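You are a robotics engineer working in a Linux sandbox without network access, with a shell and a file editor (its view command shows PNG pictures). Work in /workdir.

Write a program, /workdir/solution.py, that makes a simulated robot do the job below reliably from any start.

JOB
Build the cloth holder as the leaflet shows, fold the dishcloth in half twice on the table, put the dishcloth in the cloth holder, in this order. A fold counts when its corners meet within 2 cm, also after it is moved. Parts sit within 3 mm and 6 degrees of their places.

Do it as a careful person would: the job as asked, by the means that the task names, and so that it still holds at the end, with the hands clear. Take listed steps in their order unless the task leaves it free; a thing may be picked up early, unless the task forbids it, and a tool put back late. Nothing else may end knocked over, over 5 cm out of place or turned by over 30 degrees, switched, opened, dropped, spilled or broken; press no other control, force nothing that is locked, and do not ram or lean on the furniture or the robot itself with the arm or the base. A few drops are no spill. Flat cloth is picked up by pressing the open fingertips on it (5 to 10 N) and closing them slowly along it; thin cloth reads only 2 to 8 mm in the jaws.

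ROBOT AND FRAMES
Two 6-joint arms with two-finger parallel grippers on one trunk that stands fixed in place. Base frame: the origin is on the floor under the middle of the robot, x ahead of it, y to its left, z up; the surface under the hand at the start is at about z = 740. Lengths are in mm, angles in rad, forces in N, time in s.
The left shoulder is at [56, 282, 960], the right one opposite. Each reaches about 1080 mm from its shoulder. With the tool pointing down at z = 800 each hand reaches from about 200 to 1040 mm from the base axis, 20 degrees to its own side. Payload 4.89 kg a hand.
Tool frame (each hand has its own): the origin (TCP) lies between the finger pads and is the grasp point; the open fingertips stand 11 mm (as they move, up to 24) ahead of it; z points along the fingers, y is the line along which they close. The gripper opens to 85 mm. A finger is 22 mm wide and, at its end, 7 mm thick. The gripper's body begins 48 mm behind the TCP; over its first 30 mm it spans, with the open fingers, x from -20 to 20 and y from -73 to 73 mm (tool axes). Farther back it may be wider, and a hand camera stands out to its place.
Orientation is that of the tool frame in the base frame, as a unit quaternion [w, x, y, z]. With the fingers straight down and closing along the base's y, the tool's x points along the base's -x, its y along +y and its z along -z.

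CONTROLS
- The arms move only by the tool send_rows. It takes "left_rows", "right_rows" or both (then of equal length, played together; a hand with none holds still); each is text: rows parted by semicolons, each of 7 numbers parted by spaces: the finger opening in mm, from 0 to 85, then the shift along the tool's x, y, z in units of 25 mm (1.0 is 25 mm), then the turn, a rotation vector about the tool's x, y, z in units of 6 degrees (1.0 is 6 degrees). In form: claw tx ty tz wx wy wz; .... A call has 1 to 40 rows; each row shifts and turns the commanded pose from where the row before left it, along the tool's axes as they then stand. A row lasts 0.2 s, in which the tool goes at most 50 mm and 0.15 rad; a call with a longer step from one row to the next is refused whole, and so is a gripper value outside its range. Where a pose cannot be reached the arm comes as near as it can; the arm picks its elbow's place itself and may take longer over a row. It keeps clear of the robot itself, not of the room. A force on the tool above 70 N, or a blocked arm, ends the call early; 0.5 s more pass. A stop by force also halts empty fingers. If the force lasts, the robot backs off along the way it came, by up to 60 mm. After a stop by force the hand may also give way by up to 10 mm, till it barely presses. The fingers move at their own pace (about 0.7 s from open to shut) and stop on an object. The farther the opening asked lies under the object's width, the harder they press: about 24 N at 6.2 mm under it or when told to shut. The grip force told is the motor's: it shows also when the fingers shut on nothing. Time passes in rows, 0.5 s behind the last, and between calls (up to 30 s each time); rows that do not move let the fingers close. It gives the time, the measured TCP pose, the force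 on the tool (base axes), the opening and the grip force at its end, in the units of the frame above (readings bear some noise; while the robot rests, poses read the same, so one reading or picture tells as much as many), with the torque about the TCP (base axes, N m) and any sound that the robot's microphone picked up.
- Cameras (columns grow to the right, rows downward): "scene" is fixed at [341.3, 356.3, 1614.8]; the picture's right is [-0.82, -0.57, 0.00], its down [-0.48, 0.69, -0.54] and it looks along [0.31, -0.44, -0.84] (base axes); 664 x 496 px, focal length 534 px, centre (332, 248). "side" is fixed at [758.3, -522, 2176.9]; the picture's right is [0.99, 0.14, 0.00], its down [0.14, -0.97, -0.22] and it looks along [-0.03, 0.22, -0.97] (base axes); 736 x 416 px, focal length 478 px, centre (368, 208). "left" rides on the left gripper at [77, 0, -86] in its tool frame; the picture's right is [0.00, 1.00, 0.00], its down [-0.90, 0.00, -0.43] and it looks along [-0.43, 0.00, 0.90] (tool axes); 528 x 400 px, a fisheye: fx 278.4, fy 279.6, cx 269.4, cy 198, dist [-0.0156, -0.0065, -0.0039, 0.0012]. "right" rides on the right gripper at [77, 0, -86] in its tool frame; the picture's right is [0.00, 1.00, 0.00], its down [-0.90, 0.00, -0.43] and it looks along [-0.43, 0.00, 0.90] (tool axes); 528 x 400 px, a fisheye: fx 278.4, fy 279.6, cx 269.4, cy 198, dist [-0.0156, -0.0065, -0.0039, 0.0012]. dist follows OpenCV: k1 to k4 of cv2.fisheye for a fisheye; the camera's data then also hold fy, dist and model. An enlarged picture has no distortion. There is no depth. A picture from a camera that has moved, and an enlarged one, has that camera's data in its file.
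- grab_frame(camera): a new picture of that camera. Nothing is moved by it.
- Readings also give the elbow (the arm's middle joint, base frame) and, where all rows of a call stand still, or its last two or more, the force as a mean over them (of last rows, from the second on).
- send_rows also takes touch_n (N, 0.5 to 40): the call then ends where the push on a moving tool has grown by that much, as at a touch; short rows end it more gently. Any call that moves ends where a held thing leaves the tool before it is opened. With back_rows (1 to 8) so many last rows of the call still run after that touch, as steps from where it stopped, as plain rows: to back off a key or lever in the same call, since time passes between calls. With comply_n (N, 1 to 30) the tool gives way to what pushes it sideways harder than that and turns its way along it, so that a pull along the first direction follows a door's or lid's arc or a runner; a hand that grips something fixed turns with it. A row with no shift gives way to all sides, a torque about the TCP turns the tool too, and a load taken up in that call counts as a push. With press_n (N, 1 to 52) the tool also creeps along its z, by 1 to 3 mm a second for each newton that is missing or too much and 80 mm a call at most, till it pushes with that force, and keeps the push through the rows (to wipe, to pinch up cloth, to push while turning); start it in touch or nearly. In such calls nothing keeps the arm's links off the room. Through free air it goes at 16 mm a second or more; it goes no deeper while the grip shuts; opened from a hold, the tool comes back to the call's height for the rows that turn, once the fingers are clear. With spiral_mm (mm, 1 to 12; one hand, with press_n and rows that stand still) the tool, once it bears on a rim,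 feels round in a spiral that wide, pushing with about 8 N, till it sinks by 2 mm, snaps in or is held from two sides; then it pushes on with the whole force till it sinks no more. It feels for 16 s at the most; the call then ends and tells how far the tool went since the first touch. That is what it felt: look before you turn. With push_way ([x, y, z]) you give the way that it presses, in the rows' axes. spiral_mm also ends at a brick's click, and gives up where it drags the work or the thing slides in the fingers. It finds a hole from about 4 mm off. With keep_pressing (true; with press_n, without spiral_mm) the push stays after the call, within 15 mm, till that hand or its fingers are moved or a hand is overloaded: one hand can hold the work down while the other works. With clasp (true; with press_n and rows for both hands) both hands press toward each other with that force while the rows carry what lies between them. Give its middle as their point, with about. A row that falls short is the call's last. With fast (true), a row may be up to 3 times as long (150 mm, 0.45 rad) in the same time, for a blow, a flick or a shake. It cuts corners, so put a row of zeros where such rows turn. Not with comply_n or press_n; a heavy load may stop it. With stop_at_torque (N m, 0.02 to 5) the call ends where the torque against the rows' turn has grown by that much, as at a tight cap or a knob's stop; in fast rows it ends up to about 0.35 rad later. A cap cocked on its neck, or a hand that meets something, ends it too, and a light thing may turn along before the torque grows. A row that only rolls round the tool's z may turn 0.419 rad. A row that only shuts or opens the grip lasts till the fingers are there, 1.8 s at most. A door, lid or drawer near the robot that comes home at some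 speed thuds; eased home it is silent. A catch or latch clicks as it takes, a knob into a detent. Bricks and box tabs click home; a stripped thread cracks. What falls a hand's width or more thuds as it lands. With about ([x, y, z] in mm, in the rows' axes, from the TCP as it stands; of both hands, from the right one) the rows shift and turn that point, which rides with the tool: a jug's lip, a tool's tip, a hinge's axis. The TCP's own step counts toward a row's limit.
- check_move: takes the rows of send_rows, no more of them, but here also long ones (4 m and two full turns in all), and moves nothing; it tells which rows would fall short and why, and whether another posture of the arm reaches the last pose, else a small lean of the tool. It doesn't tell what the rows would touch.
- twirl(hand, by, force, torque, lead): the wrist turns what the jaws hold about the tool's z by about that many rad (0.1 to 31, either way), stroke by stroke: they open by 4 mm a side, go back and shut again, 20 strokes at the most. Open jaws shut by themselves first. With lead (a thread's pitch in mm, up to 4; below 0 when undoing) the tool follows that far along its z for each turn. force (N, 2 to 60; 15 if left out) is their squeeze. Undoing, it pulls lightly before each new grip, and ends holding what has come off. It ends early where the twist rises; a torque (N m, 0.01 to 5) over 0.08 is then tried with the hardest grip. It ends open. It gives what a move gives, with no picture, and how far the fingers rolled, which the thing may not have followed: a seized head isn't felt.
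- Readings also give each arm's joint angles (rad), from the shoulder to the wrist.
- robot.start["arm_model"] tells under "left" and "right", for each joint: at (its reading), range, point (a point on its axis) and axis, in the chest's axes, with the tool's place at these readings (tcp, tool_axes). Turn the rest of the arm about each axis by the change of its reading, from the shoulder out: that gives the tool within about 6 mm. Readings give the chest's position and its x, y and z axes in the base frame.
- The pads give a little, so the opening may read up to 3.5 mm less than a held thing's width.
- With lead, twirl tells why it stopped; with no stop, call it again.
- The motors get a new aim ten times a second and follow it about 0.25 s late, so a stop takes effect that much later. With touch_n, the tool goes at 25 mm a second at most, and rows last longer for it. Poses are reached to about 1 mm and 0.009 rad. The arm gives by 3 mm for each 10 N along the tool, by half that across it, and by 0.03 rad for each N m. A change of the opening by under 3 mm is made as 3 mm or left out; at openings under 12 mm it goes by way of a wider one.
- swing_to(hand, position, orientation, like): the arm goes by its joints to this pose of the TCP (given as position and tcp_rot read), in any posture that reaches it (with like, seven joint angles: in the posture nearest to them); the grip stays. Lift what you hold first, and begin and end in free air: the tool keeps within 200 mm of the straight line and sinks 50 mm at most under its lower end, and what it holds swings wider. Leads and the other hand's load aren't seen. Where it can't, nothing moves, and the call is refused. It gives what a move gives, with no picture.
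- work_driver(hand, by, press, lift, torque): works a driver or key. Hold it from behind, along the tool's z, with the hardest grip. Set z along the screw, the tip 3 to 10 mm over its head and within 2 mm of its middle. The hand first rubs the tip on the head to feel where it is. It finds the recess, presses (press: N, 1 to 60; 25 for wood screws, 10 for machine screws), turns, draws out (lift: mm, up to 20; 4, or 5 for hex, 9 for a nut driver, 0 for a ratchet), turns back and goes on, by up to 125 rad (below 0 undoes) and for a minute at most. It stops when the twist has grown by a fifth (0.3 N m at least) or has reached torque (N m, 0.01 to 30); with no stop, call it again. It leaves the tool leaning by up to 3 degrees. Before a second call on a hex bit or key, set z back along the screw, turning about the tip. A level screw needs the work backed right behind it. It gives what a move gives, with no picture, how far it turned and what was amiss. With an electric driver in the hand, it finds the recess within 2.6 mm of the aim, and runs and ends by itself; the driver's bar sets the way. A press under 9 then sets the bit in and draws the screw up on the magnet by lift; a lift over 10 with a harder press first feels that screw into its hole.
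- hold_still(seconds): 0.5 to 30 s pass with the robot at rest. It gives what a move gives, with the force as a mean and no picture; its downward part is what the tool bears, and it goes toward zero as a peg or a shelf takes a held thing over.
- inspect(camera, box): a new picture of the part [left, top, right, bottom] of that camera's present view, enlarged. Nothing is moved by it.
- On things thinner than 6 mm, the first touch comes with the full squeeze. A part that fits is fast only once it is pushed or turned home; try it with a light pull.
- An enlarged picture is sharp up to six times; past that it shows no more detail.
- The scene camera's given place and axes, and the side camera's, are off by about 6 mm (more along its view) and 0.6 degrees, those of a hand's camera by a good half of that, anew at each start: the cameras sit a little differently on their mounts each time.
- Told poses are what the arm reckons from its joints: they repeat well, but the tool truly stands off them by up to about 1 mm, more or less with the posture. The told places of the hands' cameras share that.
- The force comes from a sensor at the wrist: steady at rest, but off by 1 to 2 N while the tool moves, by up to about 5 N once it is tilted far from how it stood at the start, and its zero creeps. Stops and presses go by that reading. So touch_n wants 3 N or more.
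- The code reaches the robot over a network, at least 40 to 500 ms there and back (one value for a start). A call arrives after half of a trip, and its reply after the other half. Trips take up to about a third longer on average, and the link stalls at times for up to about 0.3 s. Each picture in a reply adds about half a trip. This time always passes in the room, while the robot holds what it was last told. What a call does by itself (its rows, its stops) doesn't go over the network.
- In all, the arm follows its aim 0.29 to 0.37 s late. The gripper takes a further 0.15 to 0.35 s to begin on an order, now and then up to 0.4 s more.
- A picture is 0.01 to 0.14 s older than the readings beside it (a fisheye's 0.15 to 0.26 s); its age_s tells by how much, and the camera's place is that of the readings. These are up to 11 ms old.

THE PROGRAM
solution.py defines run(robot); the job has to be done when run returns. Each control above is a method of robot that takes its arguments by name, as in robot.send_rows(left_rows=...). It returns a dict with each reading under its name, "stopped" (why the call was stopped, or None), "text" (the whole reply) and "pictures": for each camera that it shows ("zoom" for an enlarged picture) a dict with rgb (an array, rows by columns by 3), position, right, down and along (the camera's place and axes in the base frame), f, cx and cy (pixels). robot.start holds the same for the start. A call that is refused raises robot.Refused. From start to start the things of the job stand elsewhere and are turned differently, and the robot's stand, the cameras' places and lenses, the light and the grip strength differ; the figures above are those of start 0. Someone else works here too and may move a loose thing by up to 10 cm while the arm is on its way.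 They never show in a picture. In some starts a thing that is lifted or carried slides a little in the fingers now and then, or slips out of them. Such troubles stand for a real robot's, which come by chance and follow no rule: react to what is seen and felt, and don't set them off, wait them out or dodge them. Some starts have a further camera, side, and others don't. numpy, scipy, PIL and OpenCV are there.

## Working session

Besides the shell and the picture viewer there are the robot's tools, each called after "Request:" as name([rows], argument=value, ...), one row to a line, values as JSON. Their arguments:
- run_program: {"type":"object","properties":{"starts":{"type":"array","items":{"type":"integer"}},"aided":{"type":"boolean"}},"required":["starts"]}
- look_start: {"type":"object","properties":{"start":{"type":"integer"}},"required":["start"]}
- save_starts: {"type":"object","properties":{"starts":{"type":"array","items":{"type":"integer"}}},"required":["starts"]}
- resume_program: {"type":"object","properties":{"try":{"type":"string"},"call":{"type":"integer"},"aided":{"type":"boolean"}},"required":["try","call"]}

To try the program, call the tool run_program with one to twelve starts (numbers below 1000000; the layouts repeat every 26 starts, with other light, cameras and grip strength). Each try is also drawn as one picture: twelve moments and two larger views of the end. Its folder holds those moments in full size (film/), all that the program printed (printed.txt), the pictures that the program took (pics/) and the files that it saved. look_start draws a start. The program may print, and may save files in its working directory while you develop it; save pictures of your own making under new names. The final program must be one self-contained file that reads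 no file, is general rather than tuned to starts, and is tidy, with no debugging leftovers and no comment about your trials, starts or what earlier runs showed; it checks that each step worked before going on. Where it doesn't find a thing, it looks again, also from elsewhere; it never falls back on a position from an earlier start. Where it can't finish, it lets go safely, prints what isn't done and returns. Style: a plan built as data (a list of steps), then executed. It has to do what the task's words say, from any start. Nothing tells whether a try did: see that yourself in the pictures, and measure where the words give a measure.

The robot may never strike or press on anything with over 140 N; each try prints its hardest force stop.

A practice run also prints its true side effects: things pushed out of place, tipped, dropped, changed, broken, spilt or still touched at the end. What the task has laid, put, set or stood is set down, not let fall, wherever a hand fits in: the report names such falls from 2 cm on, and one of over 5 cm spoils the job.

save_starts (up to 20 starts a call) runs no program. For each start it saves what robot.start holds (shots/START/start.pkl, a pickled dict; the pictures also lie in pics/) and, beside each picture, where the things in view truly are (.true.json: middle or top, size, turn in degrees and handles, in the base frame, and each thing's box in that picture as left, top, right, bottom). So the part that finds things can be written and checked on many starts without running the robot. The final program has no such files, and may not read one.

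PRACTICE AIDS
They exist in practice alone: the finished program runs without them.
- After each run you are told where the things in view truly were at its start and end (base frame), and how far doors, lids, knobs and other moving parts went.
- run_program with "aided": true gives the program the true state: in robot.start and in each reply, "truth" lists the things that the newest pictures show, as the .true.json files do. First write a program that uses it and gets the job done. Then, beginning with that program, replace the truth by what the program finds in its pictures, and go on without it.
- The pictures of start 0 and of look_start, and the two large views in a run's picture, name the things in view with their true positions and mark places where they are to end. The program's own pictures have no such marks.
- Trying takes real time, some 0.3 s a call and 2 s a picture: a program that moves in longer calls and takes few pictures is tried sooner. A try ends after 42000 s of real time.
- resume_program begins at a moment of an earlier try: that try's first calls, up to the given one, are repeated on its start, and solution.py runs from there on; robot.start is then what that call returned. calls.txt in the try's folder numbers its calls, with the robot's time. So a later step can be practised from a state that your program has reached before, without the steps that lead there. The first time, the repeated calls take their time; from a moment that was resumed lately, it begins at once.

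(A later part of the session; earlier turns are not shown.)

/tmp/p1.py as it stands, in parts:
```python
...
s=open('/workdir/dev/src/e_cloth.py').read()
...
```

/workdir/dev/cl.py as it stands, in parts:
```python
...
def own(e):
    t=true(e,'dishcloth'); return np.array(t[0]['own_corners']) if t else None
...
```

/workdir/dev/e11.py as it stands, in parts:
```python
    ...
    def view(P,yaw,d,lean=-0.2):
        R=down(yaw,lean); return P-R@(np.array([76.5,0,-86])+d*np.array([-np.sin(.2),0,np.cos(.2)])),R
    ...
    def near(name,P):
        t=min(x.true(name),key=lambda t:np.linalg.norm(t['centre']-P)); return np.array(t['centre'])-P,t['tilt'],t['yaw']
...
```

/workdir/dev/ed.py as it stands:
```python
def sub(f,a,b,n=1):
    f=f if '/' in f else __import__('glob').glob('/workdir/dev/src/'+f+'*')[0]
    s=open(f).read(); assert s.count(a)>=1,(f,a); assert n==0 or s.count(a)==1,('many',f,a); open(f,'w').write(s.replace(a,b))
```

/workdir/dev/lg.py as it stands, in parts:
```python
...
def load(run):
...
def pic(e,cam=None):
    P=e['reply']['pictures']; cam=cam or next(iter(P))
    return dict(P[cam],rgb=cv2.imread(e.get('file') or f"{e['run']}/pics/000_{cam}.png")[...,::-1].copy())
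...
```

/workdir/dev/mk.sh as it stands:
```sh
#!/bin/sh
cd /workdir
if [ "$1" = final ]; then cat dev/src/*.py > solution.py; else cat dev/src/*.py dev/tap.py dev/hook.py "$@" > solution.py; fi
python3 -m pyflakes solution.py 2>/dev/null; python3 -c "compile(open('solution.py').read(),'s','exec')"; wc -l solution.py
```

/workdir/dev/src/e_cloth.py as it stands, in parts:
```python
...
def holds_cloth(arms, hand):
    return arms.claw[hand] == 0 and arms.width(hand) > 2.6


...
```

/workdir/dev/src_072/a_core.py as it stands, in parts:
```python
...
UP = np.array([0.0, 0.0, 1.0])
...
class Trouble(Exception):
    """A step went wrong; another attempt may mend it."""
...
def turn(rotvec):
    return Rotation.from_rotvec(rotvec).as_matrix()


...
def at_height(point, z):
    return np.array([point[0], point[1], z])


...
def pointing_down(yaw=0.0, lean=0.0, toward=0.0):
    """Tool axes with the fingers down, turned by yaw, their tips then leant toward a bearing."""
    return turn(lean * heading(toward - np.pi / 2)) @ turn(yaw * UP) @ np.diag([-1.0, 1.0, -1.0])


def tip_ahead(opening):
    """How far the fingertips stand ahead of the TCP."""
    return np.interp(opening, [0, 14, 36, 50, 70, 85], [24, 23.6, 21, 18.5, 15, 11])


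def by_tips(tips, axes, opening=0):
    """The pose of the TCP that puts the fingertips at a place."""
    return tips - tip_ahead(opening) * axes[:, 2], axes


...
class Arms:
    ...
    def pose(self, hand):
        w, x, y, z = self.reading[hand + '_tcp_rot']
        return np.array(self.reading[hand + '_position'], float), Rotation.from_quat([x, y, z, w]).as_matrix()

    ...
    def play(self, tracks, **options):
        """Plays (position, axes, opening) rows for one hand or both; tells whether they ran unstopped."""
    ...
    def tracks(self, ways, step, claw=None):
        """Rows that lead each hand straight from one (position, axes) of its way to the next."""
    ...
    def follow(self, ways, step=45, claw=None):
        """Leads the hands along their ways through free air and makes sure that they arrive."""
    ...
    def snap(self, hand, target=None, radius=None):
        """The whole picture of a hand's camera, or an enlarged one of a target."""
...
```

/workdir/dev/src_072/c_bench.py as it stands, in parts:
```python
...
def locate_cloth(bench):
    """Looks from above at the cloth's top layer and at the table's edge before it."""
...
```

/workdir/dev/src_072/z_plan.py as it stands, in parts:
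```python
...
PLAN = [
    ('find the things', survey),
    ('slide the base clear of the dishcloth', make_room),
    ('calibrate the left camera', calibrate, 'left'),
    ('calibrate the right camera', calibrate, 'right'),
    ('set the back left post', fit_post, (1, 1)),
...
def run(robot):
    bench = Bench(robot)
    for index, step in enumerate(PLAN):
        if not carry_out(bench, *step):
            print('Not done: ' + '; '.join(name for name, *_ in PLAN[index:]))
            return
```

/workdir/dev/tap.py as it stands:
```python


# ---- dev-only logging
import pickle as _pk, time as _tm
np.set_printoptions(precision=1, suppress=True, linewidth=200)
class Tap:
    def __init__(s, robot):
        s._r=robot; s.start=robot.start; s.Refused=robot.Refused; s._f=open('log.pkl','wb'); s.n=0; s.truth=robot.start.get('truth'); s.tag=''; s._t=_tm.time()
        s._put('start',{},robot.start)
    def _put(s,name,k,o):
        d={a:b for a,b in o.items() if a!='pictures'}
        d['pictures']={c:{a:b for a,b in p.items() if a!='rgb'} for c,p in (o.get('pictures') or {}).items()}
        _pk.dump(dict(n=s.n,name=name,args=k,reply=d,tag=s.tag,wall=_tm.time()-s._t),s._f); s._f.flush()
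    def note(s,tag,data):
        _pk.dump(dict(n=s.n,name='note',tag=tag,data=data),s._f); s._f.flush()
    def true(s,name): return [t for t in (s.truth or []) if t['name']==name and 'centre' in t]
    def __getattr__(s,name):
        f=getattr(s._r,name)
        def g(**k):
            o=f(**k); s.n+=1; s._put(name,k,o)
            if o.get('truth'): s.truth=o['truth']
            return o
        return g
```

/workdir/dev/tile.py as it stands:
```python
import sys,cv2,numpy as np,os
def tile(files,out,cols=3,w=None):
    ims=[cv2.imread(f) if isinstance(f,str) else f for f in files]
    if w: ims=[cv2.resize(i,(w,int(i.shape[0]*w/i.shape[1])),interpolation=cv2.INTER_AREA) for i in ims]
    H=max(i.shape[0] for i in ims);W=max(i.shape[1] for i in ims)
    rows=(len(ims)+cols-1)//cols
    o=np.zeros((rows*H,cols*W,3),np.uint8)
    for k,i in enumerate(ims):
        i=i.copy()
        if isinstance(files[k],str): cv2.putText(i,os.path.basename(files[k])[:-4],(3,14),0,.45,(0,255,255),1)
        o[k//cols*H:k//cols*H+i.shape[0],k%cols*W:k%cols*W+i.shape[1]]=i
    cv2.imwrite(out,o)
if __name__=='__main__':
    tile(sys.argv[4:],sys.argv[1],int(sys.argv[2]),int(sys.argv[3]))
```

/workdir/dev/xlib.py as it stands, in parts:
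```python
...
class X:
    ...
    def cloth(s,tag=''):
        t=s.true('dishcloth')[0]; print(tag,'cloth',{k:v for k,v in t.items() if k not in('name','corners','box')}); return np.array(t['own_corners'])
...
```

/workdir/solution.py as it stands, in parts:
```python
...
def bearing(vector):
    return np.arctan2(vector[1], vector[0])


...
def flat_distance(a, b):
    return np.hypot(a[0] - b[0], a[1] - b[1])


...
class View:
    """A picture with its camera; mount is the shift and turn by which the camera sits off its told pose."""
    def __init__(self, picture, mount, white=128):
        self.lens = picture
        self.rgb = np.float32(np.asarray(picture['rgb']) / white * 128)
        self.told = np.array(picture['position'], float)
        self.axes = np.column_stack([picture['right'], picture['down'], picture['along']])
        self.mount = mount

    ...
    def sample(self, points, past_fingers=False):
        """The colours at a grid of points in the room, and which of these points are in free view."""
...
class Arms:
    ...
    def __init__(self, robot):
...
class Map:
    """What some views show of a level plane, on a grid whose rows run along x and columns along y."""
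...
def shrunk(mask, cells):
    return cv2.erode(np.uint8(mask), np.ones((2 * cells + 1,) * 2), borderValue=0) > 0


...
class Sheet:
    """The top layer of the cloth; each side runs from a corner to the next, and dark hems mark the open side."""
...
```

```bash
cd /workdir && sed -n '/^class Map/,/^def table_white/p' dev/src/b_vision.py; cat dev/cl.py | head -30; cat dev/lg.py | head -30; cat dev/ed.py
```

```text
class Map:
    """What some views show of a level plane, on a grid whose rows run along x and columns along y."""

    def __init__(self, views, middle, half, grain):
        self.grain = grain
        self.corner = np.array(middle) - (*np.broadcast_to(half, 2), 0)
        rows, columns = np.indices(np.int32(2 * np.broadcast_to(half, 2) / grain))
        self.points = self.place(rows, columns)
        self.rgb, self.seen = np.zeros(self.points.shape, np.float32), np.zeros(rows.shape, bool)
        nearest = np.full(rows.shape, np.inf)
        for view in views:
            rgb, seen = view.sample(self.points)
            distance = np.linalg.norm(self.points - view.eye, axis=2)
            use = seen & (distance < nearest)
            self.rgb[use], self.seen[use], nearest[use] = rgb[use], True, distance[use]
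        logs = np.log(cv2.GaussianBlur(self.rgb, (0, 0), 0.6) + 12)
        red, yellow = logs[..., 0] - logs[..., 1], logs[..., 1] - logs[..., 2]
        self.dark = self.rgb.max(axis=2) < 40
        self.cloth = (red > 0.3) & (yellow > 0.65)
        self.wood = (red > 0.06) & (red < 0.32) & (yellow > 0.14) & (yellow < 0.5)
        self.stripe = (red > 0.09) & (red < 0.4) & (yellow < 0.7 * red)
        self.rail = red < -0.3
        self.slate = (abs(red + 0.13) < 0.08) & (abs(yellow + 0.14) < 0.08)
        self.grey = (abs(red) < 0.2) & (abs(yellow) < 0.3)
        self.table = (abs(red) < 0.06) & (abs(yellow) < 0.08) & ~self.dark

    def place(self, row, column):
        return self.corner + self.grain * np.stack([row, column, 0 * row], axis=-1)

    def matches(self, image, pattern, size, angles):
        """For each cell, the best match of a pattern(along, across) with an image(angle), and that angle."""
        x, y = self.grain * (np.indices((2 * int(size / self.grain) + 1,) * 2) - int(size / self.grain))
        scores = np.array([cv2.filter2D(np.float32(image(a)), -1, np.float32(pattern(
            x * np.cos(a) + y * np.sin(a), y * np.cos(a) - x * np.sin(a))), borderType=cv2.BORDER_CONSTANT)
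            for a in angles]) * self.grain ** 2
        return scores.max(axis=0), angles[scores.argmax(axis=0)]


def best_cell(scores):
    return np.unravel_index(scores.argmax(), scores.shape)


def largest_patch(mask):
    count, labels, stats, _ = cv2.connectedComponentsWithStats(np.uint8(mask))
    return labels == 1 + stats[1:, cv2.CC_STAT_AREA].argmax() if count > 1 else mask


def grown(mask, cells):
    return cv2.dilate(np.uint8(mask), np.ones((2 * cells + 1,) * 2)) > 0


def shrunk(mask, cells):
    return cv2.erode(np.uint8(mask), np.ones((2 * cells + 1,) * 2), borderValue=0) > 0


def wide_map(views):
    return Map(views, (750, 0, CLOTH_TOP), (450, 900), 4)


def spot_cloth(views):
    """The middle of as much of the cloth as the views show."""
    top = wide_map(views)
    cloth = largest_patch(top.cloth)
    return top.points[cloth].mean(axis=0) if cloth.sum() * top.grain ** 2 > 70 ** 2 else None


def spot_board(views, table_edge):
    top = wide_map(views)
    board = largest_patch((top.slate | top.rail) & (top.points[..., 0] > table_edge + 15))
    return top.points[board].mean(axis=0) if board.sum() * top.grain ** 2 > 120 ** 2 else None


def table_white(view):
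from lg import *
def own(e):
    t=true(e,'dishcloth'); return np.array(t[0]['own_corners']) if t else None
def fmt(C): return ' '.join('(%d,%d,%d)'%tuple(c-(0,0,740)) for c in np.round(C))
if __name__=='__main__':
  for run in sys.argv[1:]:
    L=load(run); print('==',run); last=None; C=None
    for e in L:
        if e['name']=='note':
            if e['tag']=='cloth' and e['data']['corners'] is not None and on: print('     seen',fmt(e['data']['corners']))
            continue
        on=e['tag'].startswith(('fold','lay','end','turn')); r=e['reply']; C=own(e)
        if not on: last=C; continue
        hs=[h for h in('left','right') if h+'_rows' in e['args']]
        if C is not None and (last is None or np.abs(C-last).max()>1.5) or (r.get('stopped') and 'as much' not in r['stopped']):
            print(e['n'],' '.join('%s(%d,%d,%d)w%.1f'%(h[0],*(np.array(r[h+'_position'])-(0,0,740)),r[h+'_width']) for h in hs),'|',fmt(C) if C is not None else '',r.get('stopped') if 'as much' not in (r.get('stopped') or 'as much') else '')
            last=C
import pickle,glob,cv2,numpy as np,sys,os
from scipy.spatial.transform import Rotation
np.set_printoptions(precision=1, suppress=True, linewidth=220)
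def load(run):
    if not os.path.isdir(run): run=sorted(glob.glob(f'/workdir/runs/*{run}'))[-1]
    out=[]
    with open(run+'/log.pkl','rb') as f:
        while True:
            try: e=pickle.load(f)
            except EOFError: break
            e['run']=run; out.append(e)
    F=sorted((f for f in glob.glob(run+'/pics/*.png') if not os.path.basename(f).startswith('000_')),key=lambda f:int(os.path.basename(f).split('_')[0]))
    P=[e for e in out if e['name'] in('inspect','grab_frame')]
    for e,f in zip(P[::-1],F[::-1]): e['file']=f
    return out
def pic(e,cam=None):
    P=e['reply']['pictures']; cam=cam or next(iter(P))
    return dict(P[cam],rgb=cv2.imread(e.get('file') or f"{e['run']}/pics/000_{cam}.png")[...,::-1].copy())
def pics(L,tag=None,cam=None): return [e for e in L if e['name'] in('inspect','grab_frame') and (tag is None or e['tag']==tag) and (cam is None or e['args']['camera']==cam)]
def true(e,name): return [t for t in e['reply'].get('truth') or [] if t['name']==name and 'centre' in t]
def pose(e,h):
    r=e['reply']; w,x,y,z=r[h+'_tcp_rot']; return np.array(r[h+'_position']),Rotation.from_quat([x,y,z,w]).as_matrix()
def extra(r): return {k:v for k,v in r.items() if not k.startswith(('left_','right_','chest','left joints','right joints','stopped in','stops so far')) and k not in('text','truth','pictures','time_s','arm_model') and v is not None}
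def events(L,lo=0,hi=1e9,allc=False):
    last={}
    for e in L:
        if e['name']=='note': continue
        r=e['reply']; ch=[]
        for t in r.get('truth') or []:
            if 'centre' not in t: continue
def sub(f,a,b,n=1):
    f=f if '/' in f else __import__('glob').glob('/workdir/dev/src/'+f+'*')[0]
    s=open(f).read(); assert s.count(a)>=1,(f,a); assert n==0 or s.count(a)==1,('many',f,a); open(f,'w').write(s.replace(a,b))
```

```bash
cd /workdir && cat > dev/exp_mid.py <<'E'

PLAN[:]=[s for s in PLAN if s[1] not in (fit_post,fit_rail)][:5]
def swing_over(bench, ends, end_axes):
    arms, arcs = bench.arms, {}
    for hand, end in ends.items():
        position, axes = arms.pose(hand)
        start = position + tip_ahead(0) * axes[:, 2]
        twist = Rotation.from_matrix(axes.T @ end_axes).as_rotvec()
        arcs[hand] = [by_tips(start + (end - start) * (1 - np.cos(a)) / 2 + 85 * np.sin(a) * UP,
                              axes @ turn(twist * a / np.pi)) for a in np.linspace(0, np.pi, 11)[1:]]
    for lo,hi in ((0,6),(6,7),(7,8),(8,10)):
        arms.play(arms.tracks({h:w[lo:hi] for h,w in arcs.items()}, 15))
        for h in ends: arms.snap(h)
    bench.folds += 1
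    bench.cloth.middle += at_height(end - start, 0) / 4
def check_fold(bench): locate_cloth(bench); print(bench.cloth.sides)
E
dev/mk.sh dev/exp_mid.py
```

```text
1577 solution.py
```

Request:
run_program(starts=[1134,1011,1004,1010], aided=true)

```text
start 1134: the program ran to its end; ended at 130 s after 63 calls; force stops 0; side effects: none; picture: runs/074_start1134/film.png
truly, at the start (base frame, mm): cloth holder middle [649.0, 183.0, 754.0], turned -103.0 degrees; corner post middle [555.0, -355.0, 784.0], turned -90.0 degrees; corner post middle [615.0, -355.0, 784.0], turned -90.0 degrees; corner post middle [675.0, -355.0, 784.0], turned -90.0 degrees; corner post middle [735.0, -355.0, 784.0], turned -90.0 degrees; holder rail middle [604.0, -611.0, 754.0], turned -11.0 degrees; holder rail middle [591.0, -457.0, 757.0], turned 90.0 degrees; holder rail middle [645.0, -415.0, 757.0], turned -90.0 degrees; dishcloth middle [656.0, -131.0, 743.0], its own corners [[501.0, 28.0, 743.0], [498.0, -274.0, 745.0], [802.0, -283.0, 743.0], [804.0, 19.0, 743.0]], 100% lying open; table top [845.0, -140.0, 740.0], turned 90.0 degrees; cloth holder top [649.0, 183.0, 754.0], turned -103.0 degrees; rail board middle [645.0, -440.0, 750.0], turned -90.0 degrees; red t-shirt middle [745.0, 567.0, 742.0], its own corners (two of the hem, then the upper outer ends) [[578.0, 335.0, 742.0], [911.0, 335.0, 742.0], [997.0, 681.0, 743.0], [492.0, 681.0, 743.0]], the middle of its top edge [745.0, 769.0, 742.0], 100% lying open
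truly, at the end (base frame, mm): cloth holder middle [681.0, 191.0, 754.0], turned -93.0 degrees; corner post middle [555.0, -355.0, 784.0], turned -90.0 degrees; corner post middle [615.0, -355.0, 784.0], turned -90.0 degrees; corner post middle [675.0, -355.0, 784.0], turned -90.0 degrees; corner post middle [735.0, -355.0, 784.0], turned -90.0 degrees; holder rail middle [604.0, -611.0, 754.0], turned -11.0 degrees; holder rail middle [591.0, -457.0, 757.0], turned 90.0 degrees; holder rail middle [645.0, -415.0, 757.0], turned -90.0 degrees; dishcloth middle [540.0, -133.0, 747.0], its own corners [[463.0, 15.0, 743.0], [477.0, -287.0, 745.0], [466.0, -272.0, 757.0], [466.0, 19.0, 753.0]], 53% lying open; table top [845.0, -140.0, 740.0], turned 90.0 degrees; cloth holder top [681.0, 191.0, 754.0], turned -93.0 degrees; red t-shirt middle [745.0, 567.0, 742.0], its own corners (two of the hem, then the upper outer ends) [[578.0, 335.0, 742.0], [911.0, 335.0, 742.0], [997.0, 681.0, 743.0], [492.0, 681.0, 743.0]], the middle of its top edge [745.0, 769.0, 742.0], 100% lying open
[294.2 156.  311.1 152.4]
wall 282

start 1011: the program ran to its end; ended at 208 s after 79 calls; force stops 0; side effects: none; picture: runs/074_start1011/film.png
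truly, at the start (base frame, mm): cloth holder middle [680.0, 167.0, 754.0], turned -72.0 degrees; corner post middle [555.0, -255.0, 784.0], turned -90.0 degrees; corner post middle [615.0, -255.0, 784.0], turned -90.0 degrees; corner post middle [675.0, -255.0, 784.0], turned -90.0 degrees; corner post middle [735.0, -255.0, 784.0], turned -90.0 degrees; holder rail middle [584.0, -484.0, 747.0], turned -89.0 degrees; holder rail middle [645.0, -370.0, 757.0], turned -90.0 degrees; holder rail middle [645.0, -315.0, 757.0], turned -90.0 degrees; dishcloth middle [656.0, -30.0, 748.0], its own corners [[508.0, 126.0, 743.0], [498.0, -170.0, 745.0], [800.0, -181.0, 743.0], [799.0, 114.0, 775.0]], 100% lying open; table top [845.0, -40.0, 740.0], turned 90.0 degrees; cloth holder top [680.0, 167.0, 754.0], turned -72.0 degrees; rail board middle [645.0, -340.0, 750.0], turned -90.0 degrees
truly, at the end (base frame, mm): cloth holder middle [678.0, 288.0, 754.0], turned -93.0 degrees; corner post middle [555.0, -255.0, 784.0], turned -90.0 degrees; corner post middle [615.0, -255.0, 784.0], turned -90.0 degrees; corner post middle [675.0, -255.0, 784.0], turned -90.0 degrees; corner post middle [735.0, -255.0, 784.0], turned -90.0 degrees; holder rail middle [584.0, -484.0, 747.0], turned -89.0 degrees; holder rail middle [645.0, -370.0, 757.0], turned -90.0 degrees; holder rail middle [645.0, -315.0, 757.0], turned -90.0 degrees; dishcloth middle [540.0, -39.0, 747.0], its own corners [[470.0, 115.0, 743.0], [469.0, -187.0, 745.0], [465.0, -177.0, 760.0], [469.0, 114.0, 754.0]], 53% lying open; table top [845.0, -40.0, 740.0], turned 90.0 degrees; cloth holder top [678.0, 288.0, 754.0], turned -93.0 degrees; red t-shirt middle [745.0, 666.0, 742.0], its own corners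 (two of the hem, then the upper outer ends) [[578.0, 435.0, 742.0], [911.0, 435.0, 742.0], [997.0, 781.0, 743.0], [493.0, 781.0, 743.0]], the middle of its top edge [745.0, 869.0, 742.0], 100% lying open
[293.7 153.3 312.1 155.2]
wall 601

start 1004: the program ran to its end; ended at 136 s after 61 calls; force stops 0; side effects: none; picture: runs/074_start1004/film.png
truly, at the start (base frame, mm): cloth holder middle [649.0, 183.0, 754.0], turned -103.0 degrees; corner post middle [555.0, -355.0, 784.0], turned -90.0 degrees; corner post middle [615.0, -355.0, 784.0], turned -90.0 degrees; corner post middle [675.0, -355.0, 784.0], turned -90.0 degrees; corner post middle [735.0, -355.0, 784.0], turned -90.0 degrees; holder rail middle [604.0, -611.0, 754.0], turned -11.0 degrees; holder rail middle [591.0, -457.0, 757.0], turned 89.0 degrees; holder rail middle [645.0, -415.0, 757.0], turned -90.0 degrees; dishcloth middle [656.0, -131.0, 743.0], its own corners [[501.0, 27.0, 743.0], [498.0, -275.0, 745.0], [802.0, -283.0, 743.0], [804.0, 19.0, 743.0]], 100% lying open; table top [845.0, -140.0, 740.0], turned 90.0 degrees; cloth holder top [649.0, 183.0, 754.0], turned -103.0 degrees; rail board middle [645.0, -440.0, 750.0], turned -90.0 degrees; red t-shirt middle [745.0, 566.0, 742.0], its own corners (two of the hem, then the upper outer ends) [[578.0, 335.0, 742.0], [911.0, 335.0, 742.0], [997.0, 681.0, 743.0], [493.0, 681.0, 743.0]], the middle of its top edge [745.0, 769.0, 742.0], 100% lying open; cloth holder leaflet middle [1001.0, -161.0, 873.0], turned -78.0 degrees
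truly, at the end (base frame, mm): cloth holder middle [681.0, 193.0, 754.0], turned -93.0 degrees; corner post middle [555.0, -355.0, 784.0], turned -90.0 degrees; corner post middle [615.0, -355.0, 784.0], turned -90.0 degrees; corner post middle [675.0, -355.0, 784.0], turned -90.0 degrees; corner post middle [735.0, -355.0, 784.0], turned -90.0 degrees; holder rail middle [604.0, -611.0, 754.0], turned -11.0 degrees; holder rail middle [591.0, -457.0, 757.0], turned 89.0 degrees; holder rail middle [645.0, -415.0, 757.0], turned -90.0 degrees; dishcloth middle [538.0, -132.0, 746.0], its own corners [[464.0, 19.0, 743.0], [472.0, -284.0, 745.0], [463.0, -271.0, 757.0], [465.0, 21.0, 753.0]], 53% lying open; table top [845.0, -140.0, 740.0], turned 90.0 degrees; cloth holder top [681.0, 193.0, 754.0], turned -93.0 degrees; red t-shirt middle [745.0, 566.0, 742.0], its own corners (two of the hem, then the upper outer ends) [[578.0, 335.0, 742.0], [911.0, 335.0, 742.0], [997.0, 681.0, 743.0], [493.0, 681.0, 743.0]], the middle of its top edge [745.0, 769.0, 742.0], 100% lying open
[294.8 155.8 309.6 153.4]
wall 318

start 1010: the program ran to its end; ended at 127 s after 68 calls; force stops 0; side effects: none; picture: runs/074_start1010/film.png
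truly, at the start (base frame, mm): cloth holder middle [775.0, 301.0, 754.0], turned -87.0 degrees; corner post middle [705.0, -255.0, 784.0], turned -90.0 degrees; corner post middle [765.0, -255.0, 784.0], turned -90.0 degrees; corner post middle [825.0, -255.0, 784.0], turned -90.0 degrees; corner post middle [885.0, -255.0, 784.0], turned -90.0 degrees; holder rail middle [743.0, -509.0, 754.0], turned 173.0 degrees; holder rail middle [795.0, -370.0, 757.0], turned -90.0 degrees; holder rail middle [795.0, -315.0, 757.0], turned -90.0 degrees; dishcloth middle [806.0, -31.0, 743.0], its own corners [[651.0, 127.0, 743.0], [648.0, -175.0, 745.0], [952.0, -183.0, 743.0], [954.0, 119.0, 743.0]], 100% lying open; table top [995.0, -40.0, 740.0], turned 90.0 degrees; cloth holder top [775.0, 301.0, 754.0], turned -87.0 degrees; rail board middle [795.0, -340.0, 750.0], turned -90.0 degrees
truly, at the end (base frame, mm): cloth holder middle [774.0, 289.0, 754.0], turned -90.0 degrees; corner post middle [705.0, -255.0, 784.0], turned -90.0 degrees; corner post middle [765.0, -255.0, 784.0], turned -90.0 degrees; corner post middle [825.0, -255.0, 784.0], turned -90.0 degrees; corner post middle [885.0, -255.0, 784.0], turned -90.0 degrees; holder rail middle [743.0, -509.0, 754.0], turned 173.0 degrees; holder rail middle [795.0, -370.0, 757.0], turned -90.0 degrees; holder rail middle [795.0, -315.0, 757.0], turned -90.0 degrees; dishcloth middle [691.0, -40.0, 747.0], its own corners [[619.0, 112.0, 743.0], [622.0, -191.0, 745.0], [614.0, -179.0, 758.0], [618.0, 113.0, 753.0]], 52% lying open; table top [995.0, -40.0, 740.0], turned 90.0 degrees; cloth holder top [774.0, 289.0, 754.0], turned -90.0 degrees
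[295.3 156.8 311.7 155.3]
wall 284
```

```bash
cd /workdir/dev && cat > /tmp/t.py <<'E'
import sys; sys.path.insert(0,'/workdir/dev')
from lg import *
import subprocess
L=load('074_start1134')
P=[e for e in L if e['name']=='grab_frame' and e['tag'].startswith('fold the')]
subprocess.run(['python3','tile.py','/tmp/mid.png','3','528']+[e['file'] for e in P[0:6:2]+P[1:6:2]])
E
python3 /tmp/t.py; python3 cl.py 074_start1134 | tail -14;  python3 cl.py 074_start1010 | tail -11
```

```text
     seen (500,28,5) (497,-276,5) (805,-285,5) (808,20,5)
32 r(521,-251,27)w19.5 | (501,28,3) (498,-274,3) (802,-283,3) (804,19,3) 
34 l(472,-4,28)w19.5 r(474,-263,27)w19.5 | (451,20,3) (452,-286,3) (756,-289,3) (754,14,3) 
35 l(471,-3,148)w19.5 | (450,16,3) (452,-287,3) (756,-289,3) (754,14,3) 
36 r(473,-264,149)w19.5 | (450,17,3) (453,-286,5) (756,-289,3) (754,14,3) 
     seen (449,16,5) (451,-286,5) (759,-291,5) (758,15,5)
45 l(739,-10,27)w4.7 r(744,-266,26)w4.3 | (468,16,3) (474,-287,5) (746,-287,3) (740,10,6) 
46 l(573,-6,114)w4.3 r(590,-251,114)w4.3 | (465,15,3) (476,-287,5) (600,-272,94) (582,14,94) 
49 l(539,-6,109)w4.3 r(558,-249,109)w4.3 | (465,15,3) (476,-287,5) (569,-269,89) (549,14,89) 
52 l(511,-5,91)w4.3 r(533,-246,90)w4.3 | (463,15,3) (476,-286,5) (545,-267,71) (521,15,71) 
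55 l(485,-4,41)w4.3 r(509,-243,42)w4.3 | (463,15,3) (477,-286,5) (524,-264,24) (498,16,23) 
58 l(486,-4,41)w30.4 r(509,-243,42)w30.4 | (463,15,3) (477,-287,5) (542,-245,26) (476,17,35) 
59 l(433,-4,104)w30.4 r(456,-244,103)w30.4 | (463,15,3) (477,-287,5) (466,-272,17) (466,19,13) 
     seen (467,20,14) (466,-275,14) (621,-293,14) (620,18,14)
38 l(620,90,148)w19.5 | (602,111,3) (600,-192,3) (904,-198,3) (906,105,3) 
39 r(623,-169,149)w19.8 | (602,111,3) (601,-191,5) (904,-198,3) (906,105,3) 
     seen (599,112,5) (598,-192,5) (907,-198,5) (909,109,5)
50 l(892,84,27)w8.0 r(890,-174,27)w7.7 | (622,112,3) (621,-191,5) (894,-196,3) (895,102,4) 
51 l(724,88,114)w4.5 r(737,-158,114)w6.4 | (621,112,3) (622,-191,5) (749,-180,92) (734,106,93) 
54 l(688,90,108)w4.5 r(705,-154,109)w6.4 | (621,112,3) (622,-191,5) (719,-176,87) (699,108,88) 
57 l(661,90,91)w4.5 r(680,-153,91)w6.4 | (620,112,3) (622,-191,5) (694,-174,70) (673,108,71) 
60 l(634,91,41)w3.8 r(657,-149,41)w6.4 | (619,112,3) (622,-190,5) (673,-171,22) (649,109,23) 
63 l(634,91,41)w30.4 r(657,-149,41)w30.4 | (619,112,3) (622,-191,5) (690,-152,24) (628,110,35) 
64 l(582,92,104)w30.4 r(604,-150,104)w30.4 | (619,112,3) (622,-191,5) (614,-179,18) (618,113,13) 
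     seen (617,114,14) (612,-181,14) (768,-202,14) (772,110,14)
```

View /tmp/mid.png

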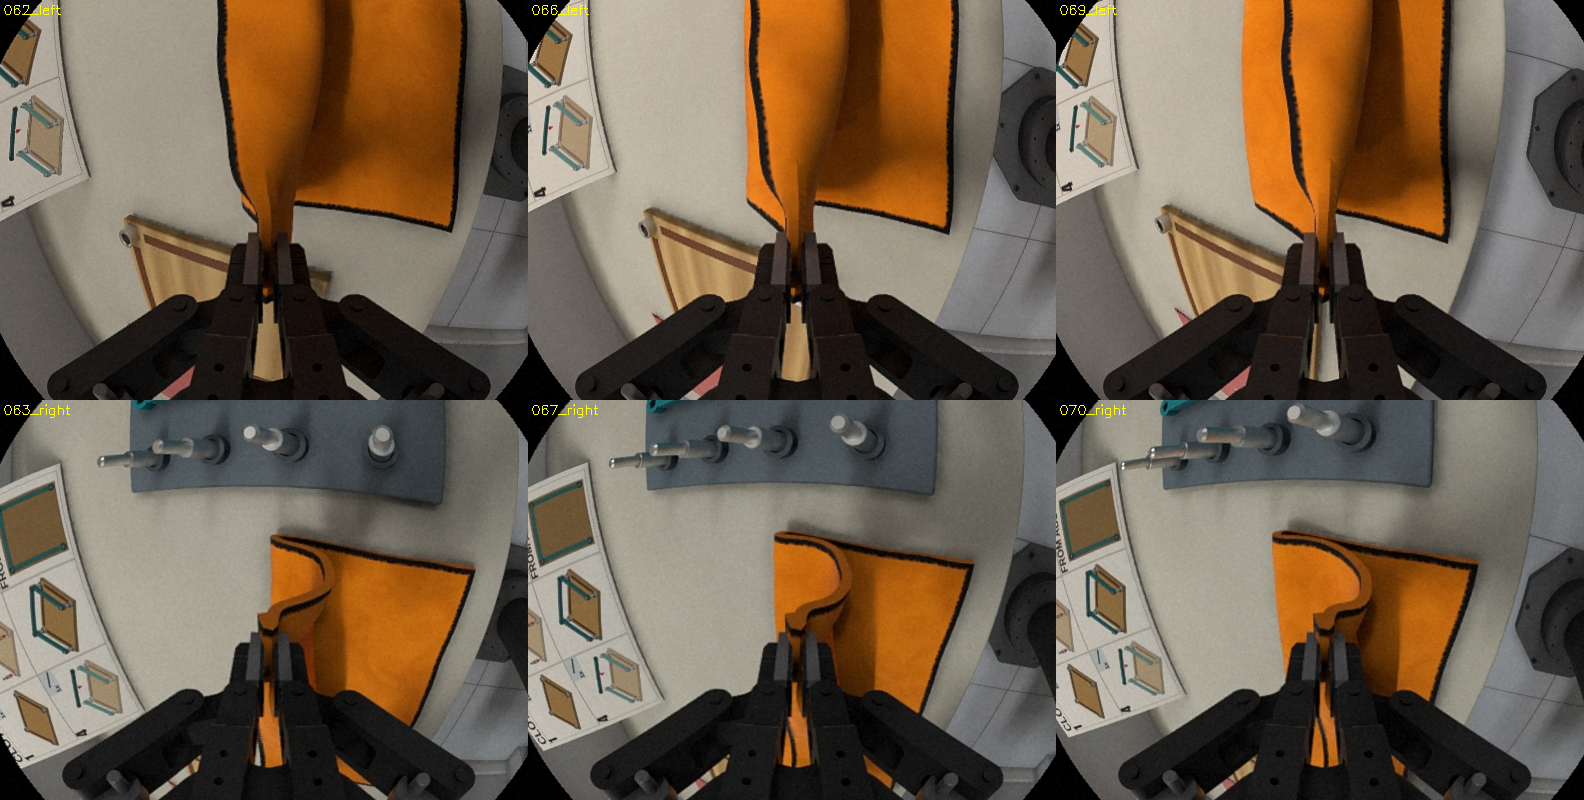

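```bash
cd /workdir/dev && grep -n "past_fingers" src/*.py && python3 - <<'E'
from ed import sub
sub('b_','''    def __init__(self, views, middle, half, grain):''','''    def __init__(self, views, middle, half, grain, past_fingers=False):''')
sub('b_','''rgb, seen = view.sample(self.points)''','''rgb, seen = view.sample(self.points, past_fingers)''')
sub('b_','''def find_cloth(views, middle, half):
    """The cloth's top layer at the level of a point, if all of it is in view."""
    top = Map(views, middle, half, 1)
    mask = cv2.morphologyEx(np.uint8(top.cloth), cv2.MORPH_OPEN, np.ones((5, 5)))
    outline = max(cv2.findContours(mask, cv2.RETR_EXTERNAL, cv2.CHAIN_APPROX_NONE)[0],
                  key=cv2.contourArea, default=None)
    if outline is None or cv2.contourArea(outline) < 80 ** 2:
        return None
    columns, rows = outline[:, 0].T
    if not shrunk(top.seen, 2)[rows, columns].all():
        return None
    points = top.points[rows, columns]
    darkest = cv2.erode(cv2.GaussianBlur(top.rgb[..., 0], (0, 0), 1), np.ones((11, 11)))[rows, columns]
    inward = np.cross(UP, np.roll(points, -1, axis=0) - np.roll(points, 1, axis=0))
    return Sheet(points, bearing(darkest @ inward))
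''','''def cloth_outline(top, least_side):
    """The rows and columns of the cells round the largest piece of cloth on a map."""
    mask = cv2.morphologyEx(np.uint8(top.cloth), cv2.MORPH_OPEN, np.ones((5, 5)))
    outline = max(cv2.findContours(mask, cv2.RETR_EXTERNAL, cv2.CHAIN_APPROX_NONE)[0],
                  key=cv2.contourArea, default=None)
    if outline is None or cv2.contourArea(outline) < least_side ** 2:
        return None
    return outline[:, 0, 1], outline[:, 0, 0]


def find_cloth(views, middle, half):
    """The cloth's top layer at the level of a point, if all of it is in view."""
    top = Map(views, middle, half, 1)
    cells = cloth_outline(top, 80)
    if cells is None or not shrunk(top.seen, 2)[cells].all():
        return None
    points = top.points[cells]
    darkest = cv2.erode(cv2.GaussianBlur(top.rgb[..., 0], (0, 0), 1), np.ones((11, 11)))[cells]
    inward = np.cross(UP, np.roll(points, -1, axis=0) - np.roll(points, 1, axis=0))
    return Sheet(points, bearing(darkest @ inward))


def follow_corner(view, expected, index):
    """Where a corner of the cloth lies now; it counts as lying where expected unless it is seen close by."""
    top = Map([view], expected, 55, 1, past_fingers=True)
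    cells = cloth_outline(top, 25)
    corner = expected if cells is None else Sheet(top.points[cells], 0).corners[index]
    return corner if flat_distance(corner, expected) < 30 else expected
''')
E
./mk.sh final; cat > /tmp/t.py <<'E'
import sys; sys.path.insert(0,'/workdir/dev'); sys.path.insert(0,'/workdir')
from lg import *
from cl import own
import solution as S
for run in sorted(glob.glob('/workdir/runs/074_*')):
    L=load(run)
    st=pickle.loads([e for e in L if e['name']=='note' and e['tag']=='state'][-1]['data'])
    P=[e for e in L if e['name']=='grab_frame' and e['tag'].startswith('fold the')][-8:]
    s=[e['data']['corners'] for e in L if e['name']=='note' and e['tag']=='cloth' and e['n']<P[0]['n']][-1]
    out=[]
    for i,h in enumerate(S.HANDS):
        for e in P[i::2]:
            v=S.View(pic(e),st['mount'][h],st['white'][h])
            c=S.follow_corner(v,s[i]+(20,0,0),i); out.append((c-own(e)[i])[:2])
    print(run[-5:],*out)
E
python3 /tmp/t.py
```

```text
src/a_core.py:105:    def sample(self, points, past_fingers=False):
src/a_core.py:112:        if not past_fingers:
1526 solution.py
t1004 [-3.6 -0.3] [-3.2  0.1] [-3.1  0. ] [ 2.8 -1. ] [-2.6  2.4] [-2.3  1.7] [-2.8  1.1] [-2.1 -6.6]
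t1010 [-3.7 -0.7] [-3.6 -0.7] [-2.3 -0.6] [-0.2  0.4] [-2.   1.5] [-1.5  0.9] [-1.3  1. ] [-1.4 -9.9]
t1011 [-2.5 -0. ] [-2.1 -0.2] [-2.  -0.2] [-3.3 -3.9] [-1.3  0.2] [-1.7 -0.1] [-0.9  1. ] [ -3.4 -11.6]
t1134 [-0.9 -0.8] [-0.9 -0.6] [-0.1 -0.6] [6.4 0.8] [-0.4  1.3] [-1.   0.9] [-0.6  1.5] [-1.9 -9.7]
```

```bash
cd /workdir/dev && python3 - <<'E'
from ed import sub
sub('e_','''FOLDED_SIDES = {1: (299, 154, 308, 156), 2: (142, 155, 149, 149)}       # of the top layer, by the number of folds
SIDE_PLAY = {1: (14, 12, 14, 12), 2: (20, 20, 20, 13)} ''','''FOLDED_SIDES = {1: (297, 154, 310, 154), 2: (142, 155, 150, 148)}       # of the top layer, by the number of folds
SIDE_PLAY = {1: (22, 17, 17, 17), 2: (20, 20, 20, 15)} ''')
sub('e_','''def swing_over(bench, ends, end_axes):
    """Swings held cloth over in an arc until the fingertips stand at their ends."""
''','''def swing_along(arms, arcs, legs):
    """Carries held cloth along some legs of the hands' arcs, and all the way back if a hand loses it."""
    arrived = arms.play(arms.tracks({hand: way[legs] for hand, way in arcs.items()}, 15))
    for hand, way in arcs.items():
        if not arrived or not holds_cloth(arms, hand):
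            reached = np.argmin([np.linalg.norm(arms.position(hand) - position) for position, _ in way])
            arms.follow({each: arcs[each][reached::-1] for each in arcs}, step=15)
            raise Trouble('the dishcloth slipped from the fingers')


def swing_over(bench, ends, end_axes, near_corners=()):
    """Swings held cloth over until the fingertips stand at their ends; these move with the near corners given."""
''')
sub('e_','''    if not arms.play(arms.tracks(arcs, 15)) or not all(holds_cloth(arms, hand) for hand in ends):
        reached = np.argmin([np.linalg.norm(arms.position(hand) - position) for position, _ in arcs[hand]])
        arms.follow({hand: way[reached::-1] for hand, way in arcs.items()}, step=15)
        raise Trouble('the dishcloth slipped from the fingers')
''','''    swing_along(arms, arcs, slice(8))
    for index, (hand, corner) in enumerate(zip(ends, near_corners)):
        drift = follow_corner(arms.snap(hand), corner, index) - corner
        ends[hand] += drift
        arcs[hand][8:] = [(position + drift, axes) for position, axes in arcs[hand][8:]]
    swing_along(arms, arcs, slice(8, None))
''')
sub('e_','''        ends = {'left': near_left + frame @ (50, -21, 17), 'right': near_right + frame @ (72, 42, 17)}
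        swing_over(bench, ends, pointing_down(yaw + np.pi / 2, 0.6, yaw))
''','''        near = bench.cloth.corners[:2] + frame @ PINCH_DRAG
        ends = {'left': near[0] + frame @ (33, -23, 17), 'right': near[1] + frame @ (52, 39, 17)}
        swing_over(bench, ends, pointing_down(yaw + np.pi / 2, 0.6, yaw), near)
''')
sub('e_','''        near_left, near_right, far_right, far_left = bench.cloth.corners
        yaw = bench.cloth.yaw
''','''        far_right, far_left = bench.cloth.corners[2:]
        yaw = bench.cloth.yaw
''')
sub('e_','''LAYING_WAY =''','''PINCH_DRAG = (19, 2, 0)     # how far closing fingers usually draw the open cloth along
LAYING_WAY =''')
E
./mk.sh dev/nobuild.py; cat > f11.py <<'E'
from lg import *
from cl import own
X=[]
for run in sorted(sum((glob.glob('/workdir/runs/'+a+'_*') for a in sys.argv[1:]),[])):
    try: L=load(run)
    except Exception: continue
    R=[e for e in L if e['name']=='send_rows' and e['tag'].startswith('fold the')]
    i=[k for k,e in enumerate(R) if e['args'].get('press_n')==7]
    if not i or own(R[0]) is None: continue
    i=i[-1]; b,p,mid,m,o,c=[own(R[k]) for k in range(i-1,i+5)]
    row=[]
    for h,n,f in (('left',0,3),('right',1,2)):
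        P,A=pose(R[i],h); T0=P+24*A[:,2]; P,A=pose(R[i+2],h); T=P+24*A[:,2]
        row+=[R[i+2]['reply'][h+'_width'],(b[f]-T0)[0],*(mid-b)[n,:2],*(T-c[n])[:2],*(c[f]-T)[:2],*(c[f]-c[n])[:2]]
    X.append(row); print(run[-4:],' | '.join(['w%4.1f in%3.0f drag(%3.0f,%3.0f) aim(%3.0f,%3.0f) flap(%3.0f,%3.0f) res(%3.0f,%3.0f)']*2)%tuple(row))
print(np.mean(X,0)); print(np.std(X,0))
E
```

```text
1590 solution.py
```

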